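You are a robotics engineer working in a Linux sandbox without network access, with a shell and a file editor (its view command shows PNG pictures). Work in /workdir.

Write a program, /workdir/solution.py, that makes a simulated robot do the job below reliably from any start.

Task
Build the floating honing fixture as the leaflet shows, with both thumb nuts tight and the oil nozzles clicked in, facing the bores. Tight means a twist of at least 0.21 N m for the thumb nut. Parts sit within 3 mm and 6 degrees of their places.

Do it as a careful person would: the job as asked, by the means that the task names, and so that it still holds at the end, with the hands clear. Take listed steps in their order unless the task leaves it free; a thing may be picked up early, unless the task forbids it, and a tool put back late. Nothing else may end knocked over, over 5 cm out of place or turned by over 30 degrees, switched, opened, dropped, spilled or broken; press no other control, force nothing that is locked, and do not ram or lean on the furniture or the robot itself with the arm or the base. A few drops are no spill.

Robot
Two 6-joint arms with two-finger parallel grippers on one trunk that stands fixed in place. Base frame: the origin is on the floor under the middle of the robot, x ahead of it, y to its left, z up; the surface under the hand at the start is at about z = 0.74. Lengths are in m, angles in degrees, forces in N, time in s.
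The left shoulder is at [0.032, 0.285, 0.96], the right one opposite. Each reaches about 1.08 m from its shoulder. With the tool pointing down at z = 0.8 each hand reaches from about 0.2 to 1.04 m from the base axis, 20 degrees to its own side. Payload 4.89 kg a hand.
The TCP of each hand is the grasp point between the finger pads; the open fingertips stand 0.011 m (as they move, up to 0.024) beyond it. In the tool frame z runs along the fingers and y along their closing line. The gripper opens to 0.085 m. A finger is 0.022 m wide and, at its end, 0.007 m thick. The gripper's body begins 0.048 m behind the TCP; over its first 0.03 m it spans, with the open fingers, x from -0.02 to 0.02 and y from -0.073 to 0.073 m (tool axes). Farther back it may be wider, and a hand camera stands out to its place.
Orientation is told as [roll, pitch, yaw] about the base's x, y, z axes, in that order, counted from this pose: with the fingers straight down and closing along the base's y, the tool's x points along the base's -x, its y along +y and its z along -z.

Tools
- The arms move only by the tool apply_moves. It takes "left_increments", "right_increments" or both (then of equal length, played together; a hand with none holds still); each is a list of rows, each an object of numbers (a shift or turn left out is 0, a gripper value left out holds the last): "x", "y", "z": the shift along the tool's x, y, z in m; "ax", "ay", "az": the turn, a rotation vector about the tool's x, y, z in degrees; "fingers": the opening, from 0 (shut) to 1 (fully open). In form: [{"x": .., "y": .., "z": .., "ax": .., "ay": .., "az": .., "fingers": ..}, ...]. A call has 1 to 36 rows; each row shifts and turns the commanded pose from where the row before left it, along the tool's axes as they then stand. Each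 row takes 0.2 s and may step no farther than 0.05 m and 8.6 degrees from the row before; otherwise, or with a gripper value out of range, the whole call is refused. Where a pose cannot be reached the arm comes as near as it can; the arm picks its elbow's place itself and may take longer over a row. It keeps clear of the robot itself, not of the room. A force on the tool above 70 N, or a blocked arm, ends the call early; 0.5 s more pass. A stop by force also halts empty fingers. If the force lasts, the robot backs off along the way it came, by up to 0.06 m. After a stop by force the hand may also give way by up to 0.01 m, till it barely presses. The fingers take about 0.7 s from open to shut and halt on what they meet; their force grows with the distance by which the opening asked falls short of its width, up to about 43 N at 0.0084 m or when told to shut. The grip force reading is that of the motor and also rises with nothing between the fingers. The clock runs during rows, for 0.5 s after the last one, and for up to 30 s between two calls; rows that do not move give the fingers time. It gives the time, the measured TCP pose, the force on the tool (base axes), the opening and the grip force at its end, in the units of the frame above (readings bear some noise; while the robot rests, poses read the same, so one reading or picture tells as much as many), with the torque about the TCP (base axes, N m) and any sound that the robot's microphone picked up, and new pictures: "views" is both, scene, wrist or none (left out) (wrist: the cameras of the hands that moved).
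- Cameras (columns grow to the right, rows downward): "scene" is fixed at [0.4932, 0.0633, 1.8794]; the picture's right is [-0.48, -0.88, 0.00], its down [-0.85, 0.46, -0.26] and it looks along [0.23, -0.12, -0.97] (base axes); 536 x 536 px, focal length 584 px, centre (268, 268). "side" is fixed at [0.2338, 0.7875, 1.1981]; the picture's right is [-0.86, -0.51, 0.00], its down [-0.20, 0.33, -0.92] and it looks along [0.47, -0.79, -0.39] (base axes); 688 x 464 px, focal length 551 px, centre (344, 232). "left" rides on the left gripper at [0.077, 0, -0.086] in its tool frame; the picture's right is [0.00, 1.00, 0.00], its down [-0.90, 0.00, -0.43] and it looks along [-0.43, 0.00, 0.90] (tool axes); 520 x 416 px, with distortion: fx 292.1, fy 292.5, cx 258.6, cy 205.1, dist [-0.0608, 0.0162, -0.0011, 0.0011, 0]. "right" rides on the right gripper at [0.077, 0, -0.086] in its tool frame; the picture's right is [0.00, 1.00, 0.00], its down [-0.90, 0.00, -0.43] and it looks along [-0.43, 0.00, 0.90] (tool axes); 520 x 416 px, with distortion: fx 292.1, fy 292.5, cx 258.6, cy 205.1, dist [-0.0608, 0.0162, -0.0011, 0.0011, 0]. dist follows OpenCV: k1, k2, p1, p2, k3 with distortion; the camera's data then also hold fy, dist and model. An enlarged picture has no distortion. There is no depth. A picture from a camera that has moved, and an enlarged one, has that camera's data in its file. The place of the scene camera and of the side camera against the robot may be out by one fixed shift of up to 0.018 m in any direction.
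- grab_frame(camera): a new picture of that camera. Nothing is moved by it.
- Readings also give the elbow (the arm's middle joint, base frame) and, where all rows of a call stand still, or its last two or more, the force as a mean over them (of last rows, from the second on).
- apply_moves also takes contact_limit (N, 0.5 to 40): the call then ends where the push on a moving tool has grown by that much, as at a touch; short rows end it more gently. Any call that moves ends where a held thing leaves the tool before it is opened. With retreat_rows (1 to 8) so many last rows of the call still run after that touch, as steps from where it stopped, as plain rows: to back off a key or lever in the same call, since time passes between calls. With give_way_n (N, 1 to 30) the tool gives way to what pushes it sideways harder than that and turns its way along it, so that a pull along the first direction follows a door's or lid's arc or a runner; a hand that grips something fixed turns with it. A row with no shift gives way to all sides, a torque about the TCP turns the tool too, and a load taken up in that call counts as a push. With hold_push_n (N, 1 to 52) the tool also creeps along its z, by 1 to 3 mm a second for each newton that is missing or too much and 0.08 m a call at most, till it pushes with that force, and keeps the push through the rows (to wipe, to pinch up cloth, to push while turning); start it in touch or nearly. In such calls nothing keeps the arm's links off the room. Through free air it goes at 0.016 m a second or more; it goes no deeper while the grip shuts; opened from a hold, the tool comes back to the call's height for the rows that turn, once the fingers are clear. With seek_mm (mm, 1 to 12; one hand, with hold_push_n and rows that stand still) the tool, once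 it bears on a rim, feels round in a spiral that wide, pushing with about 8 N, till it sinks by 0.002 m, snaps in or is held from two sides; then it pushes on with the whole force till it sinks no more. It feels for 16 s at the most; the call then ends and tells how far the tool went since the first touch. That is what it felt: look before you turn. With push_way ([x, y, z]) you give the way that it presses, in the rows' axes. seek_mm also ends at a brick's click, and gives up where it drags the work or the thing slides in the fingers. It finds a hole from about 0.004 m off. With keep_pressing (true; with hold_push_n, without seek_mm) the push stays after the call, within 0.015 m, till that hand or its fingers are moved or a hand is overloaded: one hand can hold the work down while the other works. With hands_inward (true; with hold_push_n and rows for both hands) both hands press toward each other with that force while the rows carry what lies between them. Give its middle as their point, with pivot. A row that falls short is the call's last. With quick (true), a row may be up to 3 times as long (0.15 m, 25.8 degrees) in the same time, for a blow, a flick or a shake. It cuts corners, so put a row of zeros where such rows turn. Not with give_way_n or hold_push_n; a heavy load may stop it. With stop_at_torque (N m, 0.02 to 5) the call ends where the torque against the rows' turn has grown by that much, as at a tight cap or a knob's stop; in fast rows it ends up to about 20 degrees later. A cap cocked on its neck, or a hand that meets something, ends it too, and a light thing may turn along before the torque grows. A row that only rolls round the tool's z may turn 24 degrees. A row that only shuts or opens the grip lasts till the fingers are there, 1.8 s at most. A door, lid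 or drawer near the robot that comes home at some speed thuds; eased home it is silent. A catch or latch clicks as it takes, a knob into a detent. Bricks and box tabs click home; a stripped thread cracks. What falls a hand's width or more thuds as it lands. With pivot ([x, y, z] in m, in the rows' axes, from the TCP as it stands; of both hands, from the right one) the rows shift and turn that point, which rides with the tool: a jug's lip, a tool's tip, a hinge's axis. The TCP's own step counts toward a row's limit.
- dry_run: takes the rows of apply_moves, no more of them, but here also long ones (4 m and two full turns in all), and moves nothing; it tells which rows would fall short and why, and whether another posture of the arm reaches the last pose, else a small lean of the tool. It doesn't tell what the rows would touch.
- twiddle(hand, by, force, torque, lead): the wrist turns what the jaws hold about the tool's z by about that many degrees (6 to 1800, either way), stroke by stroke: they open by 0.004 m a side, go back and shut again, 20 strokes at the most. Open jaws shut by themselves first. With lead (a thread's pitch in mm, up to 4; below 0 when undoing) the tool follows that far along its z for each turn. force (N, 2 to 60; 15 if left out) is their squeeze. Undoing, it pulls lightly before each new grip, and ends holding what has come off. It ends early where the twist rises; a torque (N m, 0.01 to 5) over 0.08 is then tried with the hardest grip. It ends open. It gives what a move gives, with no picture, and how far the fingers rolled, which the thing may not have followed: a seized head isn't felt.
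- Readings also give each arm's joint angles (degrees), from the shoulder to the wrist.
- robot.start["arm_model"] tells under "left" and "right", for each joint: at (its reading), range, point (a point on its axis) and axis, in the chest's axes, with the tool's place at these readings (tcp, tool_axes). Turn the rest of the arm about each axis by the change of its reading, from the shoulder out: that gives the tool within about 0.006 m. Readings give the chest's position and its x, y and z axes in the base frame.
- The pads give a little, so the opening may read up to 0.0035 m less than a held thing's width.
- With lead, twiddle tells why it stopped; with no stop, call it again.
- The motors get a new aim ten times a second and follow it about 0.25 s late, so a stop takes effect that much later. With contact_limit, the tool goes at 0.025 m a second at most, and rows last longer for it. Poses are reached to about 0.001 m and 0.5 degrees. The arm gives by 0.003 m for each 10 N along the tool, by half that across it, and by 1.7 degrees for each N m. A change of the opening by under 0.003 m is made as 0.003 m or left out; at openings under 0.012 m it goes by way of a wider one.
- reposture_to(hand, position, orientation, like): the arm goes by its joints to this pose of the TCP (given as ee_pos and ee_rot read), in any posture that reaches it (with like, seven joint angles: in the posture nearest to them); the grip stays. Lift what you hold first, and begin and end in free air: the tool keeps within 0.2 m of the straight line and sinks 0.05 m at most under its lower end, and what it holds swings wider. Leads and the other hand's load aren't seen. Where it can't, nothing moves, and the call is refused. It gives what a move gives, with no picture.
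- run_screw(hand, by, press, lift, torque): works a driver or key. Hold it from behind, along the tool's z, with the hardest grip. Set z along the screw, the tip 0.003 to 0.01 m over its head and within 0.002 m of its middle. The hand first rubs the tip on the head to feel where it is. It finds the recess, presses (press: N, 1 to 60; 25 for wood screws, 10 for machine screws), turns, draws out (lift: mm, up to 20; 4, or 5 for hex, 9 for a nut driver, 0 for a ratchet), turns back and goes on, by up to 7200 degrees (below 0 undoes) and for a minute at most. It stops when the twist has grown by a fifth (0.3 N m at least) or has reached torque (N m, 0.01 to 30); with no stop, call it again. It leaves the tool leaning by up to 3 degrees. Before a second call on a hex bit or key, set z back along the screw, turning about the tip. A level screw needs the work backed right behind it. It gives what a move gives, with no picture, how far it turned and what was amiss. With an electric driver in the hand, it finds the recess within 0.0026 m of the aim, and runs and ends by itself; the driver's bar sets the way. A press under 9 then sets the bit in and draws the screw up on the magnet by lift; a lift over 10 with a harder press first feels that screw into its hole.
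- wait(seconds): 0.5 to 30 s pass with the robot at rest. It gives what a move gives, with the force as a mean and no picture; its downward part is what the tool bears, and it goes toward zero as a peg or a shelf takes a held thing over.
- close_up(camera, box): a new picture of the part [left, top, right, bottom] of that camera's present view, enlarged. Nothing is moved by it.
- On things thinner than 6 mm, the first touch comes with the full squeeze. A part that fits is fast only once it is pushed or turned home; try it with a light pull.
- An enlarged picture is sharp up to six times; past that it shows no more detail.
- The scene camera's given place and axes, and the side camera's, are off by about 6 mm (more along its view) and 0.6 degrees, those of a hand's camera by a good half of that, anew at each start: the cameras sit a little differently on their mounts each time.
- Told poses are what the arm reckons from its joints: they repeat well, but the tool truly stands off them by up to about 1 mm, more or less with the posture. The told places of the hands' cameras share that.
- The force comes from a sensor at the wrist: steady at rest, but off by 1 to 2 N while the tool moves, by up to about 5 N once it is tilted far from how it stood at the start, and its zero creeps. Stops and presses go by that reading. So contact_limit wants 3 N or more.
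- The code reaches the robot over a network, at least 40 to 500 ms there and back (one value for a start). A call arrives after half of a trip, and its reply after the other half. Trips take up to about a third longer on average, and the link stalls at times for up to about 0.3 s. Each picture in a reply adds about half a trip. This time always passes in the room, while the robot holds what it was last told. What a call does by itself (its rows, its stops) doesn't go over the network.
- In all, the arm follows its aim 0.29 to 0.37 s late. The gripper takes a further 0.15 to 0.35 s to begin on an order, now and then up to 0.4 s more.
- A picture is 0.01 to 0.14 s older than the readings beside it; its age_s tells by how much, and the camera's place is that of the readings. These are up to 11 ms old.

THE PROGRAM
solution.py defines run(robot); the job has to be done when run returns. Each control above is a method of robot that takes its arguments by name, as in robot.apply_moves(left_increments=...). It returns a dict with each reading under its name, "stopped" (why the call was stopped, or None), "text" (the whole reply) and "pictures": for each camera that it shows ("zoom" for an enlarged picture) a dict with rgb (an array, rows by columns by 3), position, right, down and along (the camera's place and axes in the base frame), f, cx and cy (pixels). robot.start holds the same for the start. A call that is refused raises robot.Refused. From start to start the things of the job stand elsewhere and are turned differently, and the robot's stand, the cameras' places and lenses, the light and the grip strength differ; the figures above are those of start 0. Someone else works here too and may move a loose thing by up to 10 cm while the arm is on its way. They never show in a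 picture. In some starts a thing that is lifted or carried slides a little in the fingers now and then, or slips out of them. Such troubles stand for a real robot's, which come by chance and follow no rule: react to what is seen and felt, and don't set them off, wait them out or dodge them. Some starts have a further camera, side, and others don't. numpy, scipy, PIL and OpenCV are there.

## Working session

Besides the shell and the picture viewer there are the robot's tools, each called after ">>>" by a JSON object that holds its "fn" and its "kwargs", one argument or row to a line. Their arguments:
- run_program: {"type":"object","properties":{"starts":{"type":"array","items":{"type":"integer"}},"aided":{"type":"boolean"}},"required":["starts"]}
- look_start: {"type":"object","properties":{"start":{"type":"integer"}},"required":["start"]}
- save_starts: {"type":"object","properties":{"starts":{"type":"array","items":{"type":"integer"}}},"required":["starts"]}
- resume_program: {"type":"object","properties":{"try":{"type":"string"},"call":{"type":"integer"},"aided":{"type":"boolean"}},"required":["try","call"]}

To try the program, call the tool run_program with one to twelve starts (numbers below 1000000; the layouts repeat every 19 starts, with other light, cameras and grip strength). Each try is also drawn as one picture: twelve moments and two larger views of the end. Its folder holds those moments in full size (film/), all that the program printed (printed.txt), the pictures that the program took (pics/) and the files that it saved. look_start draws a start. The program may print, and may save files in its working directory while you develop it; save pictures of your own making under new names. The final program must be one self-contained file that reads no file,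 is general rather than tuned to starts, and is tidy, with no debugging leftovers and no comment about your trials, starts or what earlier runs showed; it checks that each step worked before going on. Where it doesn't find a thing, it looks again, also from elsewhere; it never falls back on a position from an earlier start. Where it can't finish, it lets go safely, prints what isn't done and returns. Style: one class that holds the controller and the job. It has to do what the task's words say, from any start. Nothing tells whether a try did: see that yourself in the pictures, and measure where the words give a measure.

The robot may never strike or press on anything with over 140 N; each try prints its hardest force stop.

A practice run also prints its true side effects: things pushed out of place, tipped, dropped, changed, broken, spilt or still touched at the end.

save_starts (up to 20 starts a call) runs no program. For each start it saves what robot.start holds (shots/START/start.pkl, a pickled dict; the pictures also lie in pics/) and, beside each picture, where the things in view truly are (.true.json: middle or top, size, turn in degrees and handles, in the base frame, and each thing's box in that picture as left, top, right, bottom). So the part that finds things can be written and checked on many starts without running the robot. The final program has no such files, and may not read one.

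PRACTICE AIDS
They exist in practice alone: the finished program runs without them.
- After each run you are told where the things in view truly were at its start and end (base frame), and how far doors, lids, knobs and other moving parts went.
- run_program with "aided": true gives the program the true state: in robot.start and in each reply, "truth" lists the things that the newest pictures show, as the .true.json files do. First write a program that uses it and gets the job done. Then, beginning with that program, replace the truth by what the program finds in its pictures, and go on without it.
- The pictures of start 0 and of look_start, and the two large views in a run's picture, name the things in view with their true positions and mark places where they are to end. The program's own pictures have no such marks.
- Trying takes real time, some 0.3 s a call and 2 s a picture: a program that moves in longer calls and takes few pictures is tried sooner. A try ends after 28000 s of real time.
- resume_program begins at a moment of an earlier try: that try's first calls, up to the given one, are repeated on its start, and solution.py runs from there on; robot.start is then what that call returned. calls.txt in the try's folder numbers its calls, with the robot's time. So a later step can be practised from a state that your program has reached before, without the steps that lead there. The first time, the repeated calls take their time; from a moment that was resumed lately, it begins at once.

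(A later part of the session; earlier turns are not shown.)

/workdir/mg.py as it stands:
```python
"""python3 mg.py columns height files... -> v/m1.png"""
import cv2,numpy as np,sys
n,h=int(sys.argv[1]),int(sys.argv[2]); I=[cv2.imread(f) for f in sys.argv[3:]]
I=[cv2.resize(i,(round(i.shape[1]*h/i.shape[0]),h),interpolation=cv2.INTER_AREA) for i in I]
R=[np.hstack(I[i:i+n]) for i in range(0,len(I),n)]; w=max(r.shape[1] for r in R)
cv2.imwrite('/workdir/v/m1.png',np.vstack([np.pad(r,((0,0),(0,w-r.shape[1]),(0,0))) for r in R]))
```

```bash
cd /workdir && cat src/3_vision.py
```

```text
# ---------------------------------------------------------------------------------------------
# Pictures
# ---------------------------------------------------------------------------------------------


def told_pose(picture):
    pose = frame(1000 * np.asarray(picture["position"]))
    axes = np.column_stack([picture["right"], picture["down"], picture["along"]])
    pose[:3, :3] = Rotation.from_matrix(axes).as_matrix()
    return pose


def mosaic(tiles):
    """One picture from equally enlarged parts of a camera's view."""
    centre = np.max([(tile["cx"], tile["cy"]) for tile in tiles], axis=0)
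    corners = np.rint([centre - (tile["cx"], tile["cy"]) for tile in tiles]).astype(int)
    height, width = tiles[0]["rgb"].shape[:2]
    rgb = np.zeros((corners[:, 1].max() + height, corners[:, 0].max() + width, 3), np.uint8)
    for tile, (left, top) in zip(tiles, corners):
        rgb[top:top + height, left:left + width] = tile["rgb"]
    return dict(tiles[0], rgb=rgb, cx=centre[0], cy=centre[1])


def chroma_of(rgb):
    """Log ratios red to green and green to blue: they change little with shade and exposure."""
    logs = np.log(cv2.GaussianBlur(rgb.astype(np.float32), (0, 0), 0.8) + 4)
    return np.dstack([logs[..., 0] - logs[..., 1], logs[..., 1] - logs[..., 2]])


def wood_chroma(rgb):
    """The commonest warm chroma in a picture that shows much of the bench."""
    values = chroma_of(rgb)[rgb.max(2) < 250]
    values = values[values[:, 1] > np.percentile(values[:, 1], 90) - 0.1]
    return np.median(values, axis=0)


def colours_of(rgb, wood):
    """Colour flags for each pixel; glare may be either metal."""
    red, yellow = np.moveaxis(chroma_of(rgb) - wood, 2, 0)
    tests = [(red < -0.33) & (yellow < -0.36),
             (red > 0.3) & (red > 0.85 * yellow),
             (yellow > 0.14) | (yellow - red > 0.19),
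             red + yellow < -0.24,
             (abs(red) < 0.12) & (abs(yellow) < 0.16)]
    glare = (BRASS | GREY) * (rgb[..., 1] > 238)
    return (np.select(tests, [BLUE, ORANGE, BRASS, GREY, WOOD], OTHER) | glare).astype(np.uint8)


def has_colour(view, points, colours):
    return pixel_values(view.colours, project(view, points), OTHER) & colours > 0


def colour_match(view, points, colours):
    """Like has_colour, but brass that shines in the colour of the wood counts for something."""
    seen = pixel_values(view.colours, project(view, points), OTHER)
    return np.maximum(seen & colours > 0, 0.4 * ((seen == WOOD) & (colours == BRASS)))


def view_of(picture, pose, wood, blockers=()):
    """A distortion-free picture, made ready for measuring. blockers are solids that hide things."""
    logs = np.log(cv2.GaussianBlur(picture["rgb"].astype(np.float32), (0, 0), 0.6) + 12)
    mix = np.array([[0.33, 1.6, 0], [0.34, -1.6, 1.2], [0.33, 0, -1.2]], np.float32)
    return Record(pose=pose, f=picture["f"], centre=np.array([picture["cx"], picture["cy"]]) - 0.5,
                  tone=logs @ mix, colours=colours_of(picture["rgb"], wood), blockers=list(blockers),
                  claimed=np.zeros(logs.shape[:2], np.uint8), grains={})


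def project(view, points):
    local = carry(inverse(view.pose), points)
    return view.centre + view.f * local[..., :2] / np.maximum(local[..., 2:], 1.0)


def in_picture(view, pixels, margin=1):
    height, width = view.colours.shape
    return ((pixels >= margin) & (pixels < (width - 1 - margin, height - 1 - margin))).all(-1)


def pixel_values(image, pixels, fill):
    column, row = np.moveaxis(np.rint(pixels).astype(int), -1, 0)
    inside = (column >= 0) & (row >= 0) & (column < image.shape[1]) & (row < image.shape[0])
    values = image[row * inside, column * inside]
    values[~inside] = fill
    return values


def pixel_size(view, point):
    return max(carry(inverse(view.pose), point)[2], 1.0) / view.f


def unhidden(points, eye, solids):
    """Which of the points are seen from the eye, past the solids."""
    ways, lengths = unit(eye - points), np.minimum(norm(eye - points) - 25, 400)
    gone, seen = np.full(len(points), 1.0), np.ones(len(points), bool)
    for _ in range(24):
        open_rays = np.flatnonzero(seen & (gone < lengths))
        if not len(open_rays):
            break
        gaps = distance(solids, points[open_rays] + gone[open_rays, None] * ways[open_rays])
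        seen[open_rays] = gaps > -0.6
        gone[open_rays] += np.maximum(gaps, 0) + 1.2
    return seen


def facing_edges(shape, pose, eye):
    """Points and tangents, in the base frame, of the edges and outlines that face the eye."""
    eye = carry(inverse(pose), eye)
    sight = unit(eye - shape.edges[:, :3])
    facing = np.maximum((sight * shape.edges[:, 6:9]).sum(1), (sight * shape.edges[:, 9:]).sum(1)) > 0.05
    edges = [shape.edges[facing]]
    for start, end, first, last in shape.rods:
        axis = unit(np.subtract(end, start))
        across = eye - start - np.dot(eye - start, axis) * axis
        if norm(across) > 1.3 * max(first, last):
            cosine = max(first, last) / norm(across)
            for side in (-1, 1):
                out = cosine * unit(across) + side * np.sqrt(1 - cosine ** 2) * np.cross(axis, unit(across))
                edges.append(line(start + first * out, end + last * out, out, out, 1.5))
    edges = np.vstack(edges)
    return carry(pose, edges[:, :3]), edges[:, 3:6] @ pose[:3, :3].T


def facing_skin(shape, pose, eye):
    """Skin points that show their own colour, and not the mirrored table, with these colours."""
    points, normals = carry(pose, shape.skin[:, :3]), shape.skin[:, 3:6] @ pose[:3, :3].T
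    sight = unit(eye - points)
    cosine = (sight * normals).sum(1)
    shown = (cosine > 0.3) & (2 * cosine * normals[:, 2] - sight[:, 2] > -0.2)
    return points[shown], shape.skin[shown, 6].astype(np.uint8)


def picture_normals(view, points, tangents):
    ways = unit(project(view, points + 0.1 * tangents) - project(view, points))
    return np.column_stack([-ways[:, 1], ways[:, 0]])


def grain_of(view, pixels):
    """Edge directions, as doubled angles, of the picture shrunk by about that many pixels."""
    level = max(0, round(2 * np.log2(pixels)))
    if level not in view.grains:
        scale = 2 ** (-level / 2)
        small = cv2.resize(view.tone, None, fx=scale, fy=scale, interpolation=cv2.INTER_AREA)
        du, dv = (cv2.Sobel(small, cv2.CV_32F, *order, scale=1 / 8) for order in ((1, 0), (0, 1)))
        uu, uv, vv = (du * du).sum(2), (du * dv).sum(2), (dv * dv).sum(2)
        fresh = 1 - cv2.resize(view.claimed.astype(np.float32), small.shape[1::-1], interpolation=cv2.INTER_AREA)
        doubled = np.dstack([uu - vv, 2 * uv]) * (fresh / (uu + vv + 0.08 ** 2))[..., None]
        view.grains[level] = cv2.GaussianBlur(doubled, (0, 0), 0.6), scale
    return view.grains[level]


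def scan(shape, pose, shifts, view, blur):
    """How well the shape matches the picture at each shift of the pose, to within about blur."""
    eye = view.pose[:3, 3]
    centred = shifted(pose, shifts.mean(0))
    shifts = (shifts - shifts.mean(0))[:, None]
    points, tangents = (part[::1 + len(part) // 200] for part in facing_edges(shape, centred, eye))
    skin, colours = (part[::1 + len(part) // 100] for part in facing_skin(shape, centred, eye))
    if not len(points) or not len(skin):
        return np.zeros(len(shifts))
    nu, nv = picture_normals(view, points, tangents).T
    grain, scale = grain_of(view, blur / pixel_size(view, centred[:3, 3]))
    seen = pixel_values(grain, (project(view, points + shifts) + 0.5) * scale - 0.5, 0)
    lined_up = (seen[..., 0] * (nu * nu - nv * nv) + seen[..., 1] * 2 * nu * nv).mean(1)
    coloured = colour_match(view, skin + shifts, colours).mean(1)
    return np.maximum(lined_up, 0) * (0.15 + 0.85 * coloured)


def visible_edges(shape, pose, view):
    points, tangents = facing_edges(shape, pose, view.pose[:3, 3])
    pixels = project(view, points)
    keep = in_picture(view, pixels, 3) & (pixel_values(view.claimed, pixels, 0) == 0)
    keep[keep] = unhidden(points[keep], view.pose[:3, 3], placed(shape.solids, pose) + view.blockers)
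    return carry(inverse(pose), points[keep]), tangents[keep] @ pose[:3, :3]


def edge_offsets(view, points, tangents, width):
    """For each model point: its picture normal, the pixels along it to the edges within about
    width pixels, and how much to trust that."""
    normals = picture_normals(view, points, tangents)
    step = max(0.5, width / 3)
    ticks = spread(2.5 * width + 3 * step, step)
    taps = (project(view, points)[:, None] + ticks[:, None] * normals[:, None]).astype(np.float32)
    sideways = (normals[:, None, ::-1] * (1, -1)).astype(np.float32)
    tone = sum(cv2.remap(view.tone, taps + k * sideways, None, cv2.INTER_LINEAR, borderMode=cv2.BORDER_REPLICATE)
               for k in (-1.5, 0, 1.5)) / 3
    slope = norm(tone[:, 2:] - tone[:, :-2]) / min(2 * step, 2.5)
    before, peak, after = slope[:, :-2], slope[:, 1:-1], slope[:, 2:]
    is_peak = (peak > before) & (peak >= after)
    places = ticks[2:-2] + step * is_peak * (after - before) / np.maximum(4 * peak - 2 * before - 2 * after, 1e-6)
    weights = is_peak * peak ** 2 / (peak ** 2 + 0.06 ** 2) * np.exp(-0.5 * (places / width) ** 2)
    total = weights.sum(1)
    return normals, (weights * places).sum(1) / (total + 1e-9), total / (total + 0.25)


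def fit(shape, pose, views, slack, blur=1.5, axes=None, mount_slack=None):
    """Moves the pose till the shape's edges lie on those in the views.

    slack tells how far it may be off, along and about the axes (its own if left out). With
    mount_slack, one common error of the views' cameras is fitted as well, and taken out of them.
    """
    axes = (pose if axes is None else axes)[:3, :3]
    stiffness = 1 / np.concatenate([slack, mount_slack or [1e-4] * 6]) ** 2
    start, pivot, cameras = pose, carry(pose, shape.middle), [view.pose for view in views]
    finest = [max(0.9 * pixel_size(view, pivot), 0.15) for view in views]
    change = np.zeros(12)
    for stage, width in enumerate(np.geomspace(blur, min(*finest, blur), 6)):
        if stage % 3 == 0:
            models = [visible_edges(shape, pose, view) for view in views]
        for _ in range(3):
            matrix, pull = np.diag(stiffness), -stiffness * change
            for view, (points, tangents), fine in zip(views, models, finest):
                if len(points):
                    points, tangents = carry(pose, points), tangents @ pose[:3, :3].T
                    pixels = max(width, fine) / pixel_size(view, pivot)
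                    normals, offsets, trust = edge_offsets(view, points, tangents, pixels)
                    local = carry(inverse(view.pose), points)
                    depth = local[:, 2:]
                    sight = np.hstack([normals, -(normals * local[:, :2]).sum(1)[:, None] / depth]) * view.f / depth
                    push = sight @ view.pose[:3, :3].T @ axes
                    arm = (points - carry(pose, shape.middle)) @ axes
                    rates = np.hstack([push, np.radians(np.cross(arm, push)),
                                       -sight, -np.radians(np.cross(local, sight))])
                    weighted = rates.T * trust / (2 * pixels) ** 2
                    matrix += weighted @ rates
                    pull += 1.4 * weighted @ offsets
            change += np.linalg.solve(matrix, pull)
            pose = shifted(turned_about(start, axes @ change[3:6], pivot), axes @ change[:3])
            if mount_slack:
                for view, camera in zip(views, cameras):
                    view.pose = camera @ frame(change[6:9], change[9:])
    return Record(pose=pose, mount=frame(change[6:9], change[9:]), **judge(shape, pose, views))


def judge(shape, pose, views):
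    """The shares of the visible edges and skin that the views bear out, and of the edges in sight."""
    trusts, matches, facing = [[0.0]], [[False]], 1
    for view in views:
        eye = view.pose[:3, 3]
        points, tangents = visible_edges(shape, pose, view)
        facing += len(facing_edges(shape, pose, eye)[0])
        if len(points):
            width = max(0.7, 0.2 / pixel_size(view, pose[:3, 3]))
            trusts.append(edge_offsets(view, carry(pose, points), tangents @ pose[:3, :3].T, width)[2])
        skin, colours = facing_skin(shape, pose, eye)
        keep = in_picture(view, project(view, skin)) & unhidden(skin, eye, placed(shape.solids, pose) + view.blockers)
        matches.append(colour_match(view, skin[keep], colours[keep]))
    trusts = np.concatenate(trusts)
    support, colour = np.mean(trusts) / 0.8, np.mean(np.concatenate(matches))
    return dict(support=support, colour=colour, sight=len(trusts) / facing, merit=support * (0.3 + 0.7 * colour))


def search(shape, poses, shifts, view, blur, slack, tries=2, axes=None):
    """Scans the poses at all shifts and fits the most promising ones; gives the fits, best first."""
    if not len(shifts):
        return []
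    scores = np.zeros((len(poses), len(shifts)))
    cell = max(60, 0.2 * norm(view.pose[:3, 3] - shifts.mean(0) - poses[0][:3, 3]))
    cells = np.unique((shifts - shifts.min(0)) // cell, axis=0, return_inverse=True)[1]
    for index in range(cells.max() + 1):
        scores[:, cells == index] = [scan(shape, pose, shifts[cells == index], view, blur) for pose in poses]
    fits, least = [], 0.35 * scores.max()
    while len(fits) < tries and scores.max() > least:
        which, where = np.unravel_index(scores.argmax(), scores.shape)
        fits.append(fit(shape, shifted(poses[which], shifts[where]), [view], slack, blur, axes))
        alike = [norm(turn_of(inverse(poses[which]) @ pose)) < 20 for pose in poses]
        scores[np.ix_(alike, norm(shifts - shifts[where]) < 4 * blur)] = 0
    return sorted(fits, key=lambda result: -result.merit)


def spots_of(view, colour, area, lift, radius, least):
    """The points of the area over which, at that lift, the colour has at least that share."""
    if not len(area):
        return area
    size = 1 + 2 * int(radius / pixel_size(view, area.mean(0)))
    shares = cv2.blur((view.colours & colour > 0).astype(np.float32), (size, size))
    return area[pixel_values(shares, project(view, area + lift * Z), 0) > least]


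def blank(view, cloud, shape):
    """Wipes a shape's colours from the view where its cloud lies, so that they are not found twice."""
    pixels = project(view, cloud)
    column, row = np.rint(pixels[in_picture(view, pixels)]).astype(int).T
    mask = np.zeros_like(view.colours)
    mask[row, column] = np.bitwise_or.reduce(shape.skin[:, 6].astype(np.uint8))
    size = 1 + 2 * int(1.5 / pixel_size(view, cloud.mean(0)))
    view.colours &= ~cv2.dilate(mask, np.ones((size, size)))


def claim(view, shapes_and_poses, margin):
    """Marks the edges of known things in the view, so that they bear out nothing else."""
    claimed = view.claimed.copy()
    for shape, pose in shapes_and_poses:
        points, tangents = visible_edges(shape, pose, view)
        ends = [project(view, carry(pose, points + side * 2 * tangents)) for side in (-1, 1)]
        thickness = int(np.clip(2 * margin / pixel_size(view, pose[:3, 3]), 2, 60))
        cv2.polylines(claimed, list(np.rint(np.stack(ends, 1)).astype(np.int32)), False, 1, thickness)
    view.claimed, view.grains = claimed, {}


def turn_to_marks(shape, pose, view):
    """Turns a round part about its axis till its tabs, marks or slots match."""
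    width = max(0.8, 0.3 / pixel_size(view, pose[:3, 3]))
    on_top = carry(inverse(pose), view.pose[:3, 3])[2] > 0
    marks = Record(edges=np.vstack([mark for mark in shape.marks if (mark[0, 2] > 0) == on_top]), rods=())
    angles, scores = np.arange(0, 180, 1.5), []
    for angle in angles:
        points, tangents = facing_edges(marks, pose @ spin(Z, angle), view.pose[:3, 3])
        trust = edge_offsets(view, points, tangents, width)[2]
        radial = abs((unit(np.cross(pose[:3, 2], points - pose[:3, 3])) * tangents).sum(1)) < 0.7
        scores.append(np.mean(trust[radial]) * np.mean(trust))
    return pose @ spin(Z, angles[np.argmax(scores)])


def turn_to_spout(pose, view):
    """Turns a nozzle about its axis till its spout matches: finely where it is seen from beyond
    its head, and from the side only if the spout is clearly elsewhere."""
    eye = carry(inverse(pose), view.pose[:3, 3])
    from_top = eye[2] > 92 + 2 * abs(eye[1])
    angles = spread(40, 0.5) if from_top else np.arange(0, 360, 15)
    spouts = np.array([carry(spin(Z, angle), SHAPES["nozzle"].spout) for angle in angles])
    orange = has_colour(view, carry(pose, spouts), ORANGE)
    if from_top:
        shares = orange.mean(1)
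        return pose @ spin(Z, np.median(angles[shares >= 0.85 * shares.max()]))
    beside_head = norm(np.cross(spouts - 83 * Z, unit(eye - 83 * Z))) > 10
    scores = (beside_head * (2 * orange - 1)).mean(1) + 0.01 * spouts.mean(1) @ pose[2, :3]
    return pose if scores[0] > scores.max() - 0.6 else pose @ spin(Z, angles[scores.argmax()])


def laid(shape, pose):
    """The pose moved so that the shape is over the origin and rests on z = 0."""
    return shifted(pose, -carry(pose, shape.middle) * (1, 1, 0) - carry(pose, shape.cloud)[:, 2].min() * Z)


def resting_poses(kind, manner):
    """The ways in which a part is on a flat top: "standing" as it is laid out, "lying" on any of
    its sides, or "leaning" on something."""
    shape = SHAPES[kind]
    if kind == "nozzle":
        pitches, step = ((-35, -15, 15, 35), 9) if manner == "leaning" else ((0,), 6)
        return [frame(8 * Z, yaw * Z) @ spin(X, pitch) @ side @ frame(-83 * Z)
                for side, pitch, yaw in product(NOZZLE_SIDES, pitches, range(0, 360, step))]
    if kind == "bridge":
        leans = [(8, 0, 0), (16, 0, 0), (0, 25, 0)] if manner == "leaning" else [(0, 0, 0)]
        poses = [spin(Z, yaw) @ frame(turn=lean) for lean in leans for yaw in range(0, 360 if any(lean) else 180, 4)]
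    else:
        tilts = {"standing": (0,), "lying": (0, 90, 180), "leaning": (17, 34, 51, 70, 110, 135, 160)}[manner]
        poses = [spin(Z, yaw) @ spin(X, tilt) for tilt in tilts if tilt <= 90 or kind in ONE_WAY_UP
                 for yaw in np.linspace(0, 360, 1 + int(25 * np.sin(np.radians(tilt))), endpoint=False)]
    return [laid(shape, pose) for pose in poses]


def find_parts(kind, view, area, manner):
    """Fits of all that looks like a part of this kind on the area, a set of points 2 mm apart."""
    shape, poses = unmarked(SHAPES[kind]), resting_poses(kind, manner)
    if kind == "bridge" or manner == "leaning":
        area = area[((area[:, :2] - area[0, :2]) % 4 == 0).all(1)]
    if kind == "bridge":
        return search(shape, poses, spots_of(view, BLUE, area, 12, 45, 0.3), view, 5.0, [8, 8, 12, 12, 15, 5], 3)
    if kind == "nozzle":
        fits = search(shape, poses, spots_of(view, ORANGE, area, 8, 5, 0.7), view, 3.0, [5, 5, 5, 6, 6, 12], 6)
        in_holes = [frame(-6 * Z, yaw * Z) for yaw in range(0, 360, 12)]
        spots = spots_of(view, ORANGE, area[area[:, 2] > area[:, 2].min() + 9], 80, 5, 0.7)
        return fits + search(shape, in_holes, spots, view, 3.0, [4, 4, 3, 2, 2, 8])
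    spots = spots_of(view, shape.colour, area, shape.height / 2, shape.radius, 0.15 if manner == "standing" else 0.06)
    blur, slack = (3.0, [4, 4, 3, 9, 9, 4]) if manner == "leaning" else (2.0, [3, 3, 2, 4, 4, 4])
    return search(shape, poses, spots, view, blur, slack, 6)


def find_again(kind, view, pose):
    """Fits of a part that is somewhere near a pose, however it may lie."""
    shape = unmarked(SHAPES[kind])
    anchor = 83 * Z if kind == "nozzle" else shape.middle
    poses = resting_poses(kind, "lying") + resting_poses(kind, "leaning")
    poses = [shifted(each, carry(pose, anchor) - carry(each, anchor)) for each in poses]
    shifts = grid(spread(28, 3.5), spread(28, 3.5), (-24, -12, 0, 12, 24, 36))
    if kind in ("nozzle", "bridge"):
        shifts = shifts[has_colour(view, carry(pose, anchor) + shifts, shape.colour)]
    fits = search(shape, poses, shifts, view, 3.5, [4, 4, 8, 10, 10, 10], 8, np.eye(4))
    return [fit(shape, found.pose, [view], [2, 2, 4, 5, 5, 5], 1.5, np.eye(4)) for found in fits[:4]]


def find_plate(view, table):
    area = grid(range(480, 1100, 5), range(-450, 451, 5), (table + PLATE_HEIGHT,))
    return search(SHAPES["plate"], [spin(Z, yaw) for yaw in spread(60, 4)], spots_of(view, GREY, area, 0, 50, 0.6),
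                  view, 5.0, [8, 8, 15, 0.5, 0.5, 4], 3)
```

```bash
cd /workdir && grep -n "" runs/016_start102/log.txt | awk -F: '{print}' | grep -n -E "^\S*\[(59[0-9]|6[0-4][0-9]) " | cut -c1-260 | tail -90
```

```text
199:199:[590 1338s] hold nozzle shift [0.4 1.5 1.3] [ 0.8  0.2 -1.8] sup=0.79 col=0.98 sig=0.71 mer=0.78
200:200:[594 1346s] closed 16.0 of 16.0 F [1.3, 0.2, 0.2] 48.8
201:201:[601 1360s] hold nozzle shift [1.5 0.7 0.5] [-0.   1.6  0.3] sup=0.87 col=0.98 sig=0.79 mer=0.86
202:202:[602 1360s] plate [ 0.  -0.1  0. ][-0. -0.  0.] sup=0.94 col=0.99 sig=0.40 mer=0.94
203:203:[605 1366s] IN nozzle off [0.2 0.  5.4] cost 0.2 [858.1 136.8 842.6] tilt1.7 yaw-179.5 F [1.9, -0.1, 0.8]
204:204:[612 1376s] inspect left nozzle [868.3 138.3 754.1] tilt6.2 yaw179.4 moved [8.1 0.7 1.3] sup=0.72 col=0.98 sig=0.79 mer=0.71
205:205:[618 1387s]   ~ apply_moves {'hold_push_n': 15, 'push_way': [0.029709233890354327, -0.0030314249853006293, 0.9995539864780725]} [0.8586, 0.137, 0.8693] F [0.5, -0.7, 14.5] T [0.06, 0.27, 0.02] op 0.0 
206:206:[619 1389s]   ~ apply_moves {'hold_push_n': 25, 'push_way': [0.029709233890354327, -0.0030314249853006293, 0.9995539864780725]} [0.8589, 0.1371, 0.8654] F [-1.8, 0.3, 25.0] T [0.04, 0.23, 0.02] op 0.0 heard: snap
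207:207:[623 1393s] SEAT left nozzle [-5.1 -0.6 -0.5] tilt2.8 yaw-0.5 sup=0.70 col=0.98 sig=0.79 mer=0.69
208:208:[623 1393s] !!! the nozzle does not sit right
209:209:[635 1402s] survey [] lack {}
210:210:[635 1402s] CHECKPOINT 635
211:211:[637 1410s] inspect left nozzle [866.6 137.5 750.6] tilt5.0 yaw179.6 moved [ 1.9 -0.8  2.2] sup=0.80 col=0.98 sig=0.79 mer=0.80
212:212:[637 1410s] GRASP left nozzle (0, 180, 0) cost 0.2 open 30
213:213:[642 1419s] closed 16.0 of 16.0 F [0.2, 0.2, 0.3] 49.2
214:214:[643 1420s]   ~ apply_moves {} [0.8594, 0.1373, 0.8692] F [1.6, 0.2, -0.7] T [-0.03, 0.22, 0.01] op 0.016 heard: pop
215:215:[646 1423s] hold nozzle shift [ 0.8  0.6 -0.2] [-0.   0.1  0.1] sup=0.73 col=0.98 sig=0.79 mer=0.72
216:216:[647 1423s] plate [-0.1 -0.3  0. ][-0. -0.  0.] sup=0.95 col=0.98 sig=0.40 mer=0.94
```

```bash
cd /workdir && ls runs/016_start102/d06*.jpg | head -30; grep -h "SEAT.*nozzle" runs/01[0-6]*/log.txt | cut -c1-140; python3 mg.py 3 480 runs/016_start102/d0612*.jpg runs/016_start102/d0623*.jpg runs/016_start102/d0637*.jpg
```

```text
runs/016_start102/d0601_hold_nozzle.jpg
runs/016_start102/d0602_plate.jpg
runs/016_start102/d0612_see_nozzle.jpg
runs/016_start102/d0623_seat_nozzle.jpg
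runs/016_start102/d0637_see_nozzle.jpg
runs/016_start102/d0646_hold_nozzle.jpg
runs/016_start102/d0647_plate.jpg
runs/016_start102/d0653_hold_nozzle.jpg
runs/016_start102/d0654_plate.jpg
runs/016_start102/d0659_hold_nozzle.jpg
runs/016_start102/d0660_plate.jpg
[488 1196s] SEAT left nozzle [-2.7 -0.2 -0.1] tilt0.4 yaw-0.3 sup=0.80 col=0.98 sig=0.78 mer=0.79
[525 1273s] SEAT left nozzle [-0.5 -0.1 -0.5] tilt0.7 yaw-1.7 sup=0.76 col=0.98 sig=0.79 mer=0.75
[499 1211s] SEAT left nozzle [-0.7  0.3 -0.7] tilt1.3 yaw-15.0 sup=0.80 col=0.98 sig=0.80 mer=0.79
[515 1234s] SEAT left nozzle [-1.6  0.7  1.7] tilt2.5 yaw-14.9 sup=0.74 col=0.98 sig=0.78 mer=0.74
[460 1200s] SEAT right nozzle [-1.9  0.5 -0.7] tilt0.4 yaw0.2 sup=0.70 col=0.98 sig=0.79 mer=0.69
[553 1386s] SEAT right nozzle [-0.9 -0.3 -0.4] tilt1.1 yaw1.4 sup=0.75 col=0.98 sig=0.79 mer=0.74
[423 1089s] SEAT left nozzle [-1.6  0.1 -0.5] tilt1.0 yaw-0.3 sup=0.76 col=0.98 sig=0.79 mer=0.75
[461 1164s] SEAT left nozzle [-3.5  0.1  0.4] tilt0.6 yaw-0.6 sup=0.75 col=0.98 sig=0.78 mer=0.74
[467 1246s] SEAT left nozzle [-4.7 -0.3 -0.1] tilt0.9 yaw-1.0 sup=0.78 col=0.98 sig=0.80 mer=0.77
[425 1085s] SEAT left nozzle [-4.3  1.2 -0.7] tilt2.1 yaw-0.2 sup=0.62 col=0.98 sig=0.78 mer=0.61
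[523 1264s] SEAT right nozzle [-3.8 -0.1  0. ] tilt0.1 yaw-0.1 sup=0.71 col=0.98 sig=0.79 mer=0.70
[476 1258s] SEAT left nozzle [-3.3 -0.2 -1.2] tilt1.0 yaw0.5 sup=0.84 col=0.98 sig=0.78 mer=0.83
[623 1393s] SEAT left nozzle [-5.1 -0.6 -0.5] tilt2.8 yaw-0.5 sup=0.70 col=0.98 sig=0.79 mer=0.69
[608 1636s] SEAT left nozzle [-0.8  0.  -0.9] tilt0.2 yaw-1.2 sup=0.82 col=0.98 sig=0.79 mer=0.81
[643 1713s] SEAT right nozzle [-0.7 -0.3  0.2] tilt0.4 yaw0.4 sup=0.83 col=0.98 sig=0.79 mer=0.82
[499 1394s] SEAT right nozzle [-3.6  0.1 -0.2] tilt1.4 yaw-0.1 sup=0.77 col=0.98 sig=0.78 mer=0.76
[547 1505s] SEAT right nozzle [-2.1  0.1 -0.4] tilt0.8 yaw-0.3 sup=0.85 col=0.98 sig=0.81 mer=0.84
[538 1473s] SEAT left nozzle [-1.   0.2 -0.8] tilt0.7 yaw-0.3 sup=0.82 col=0.98 sig=0.79 mer=0.81
[584 1573s] SEAT left nozzle [-2.4  0.1 -0.1] tilt1.5 yaw-0.5 sup=0.77 col=0.98 sig=0.79 mer=0.77
[570 1536s] SEAT left nozzle [-5.1 -0.5 -0.3] tilt1.8 yaw0.3 sup=0.67 col=0.98 sig=0.79 mer=0.66
```

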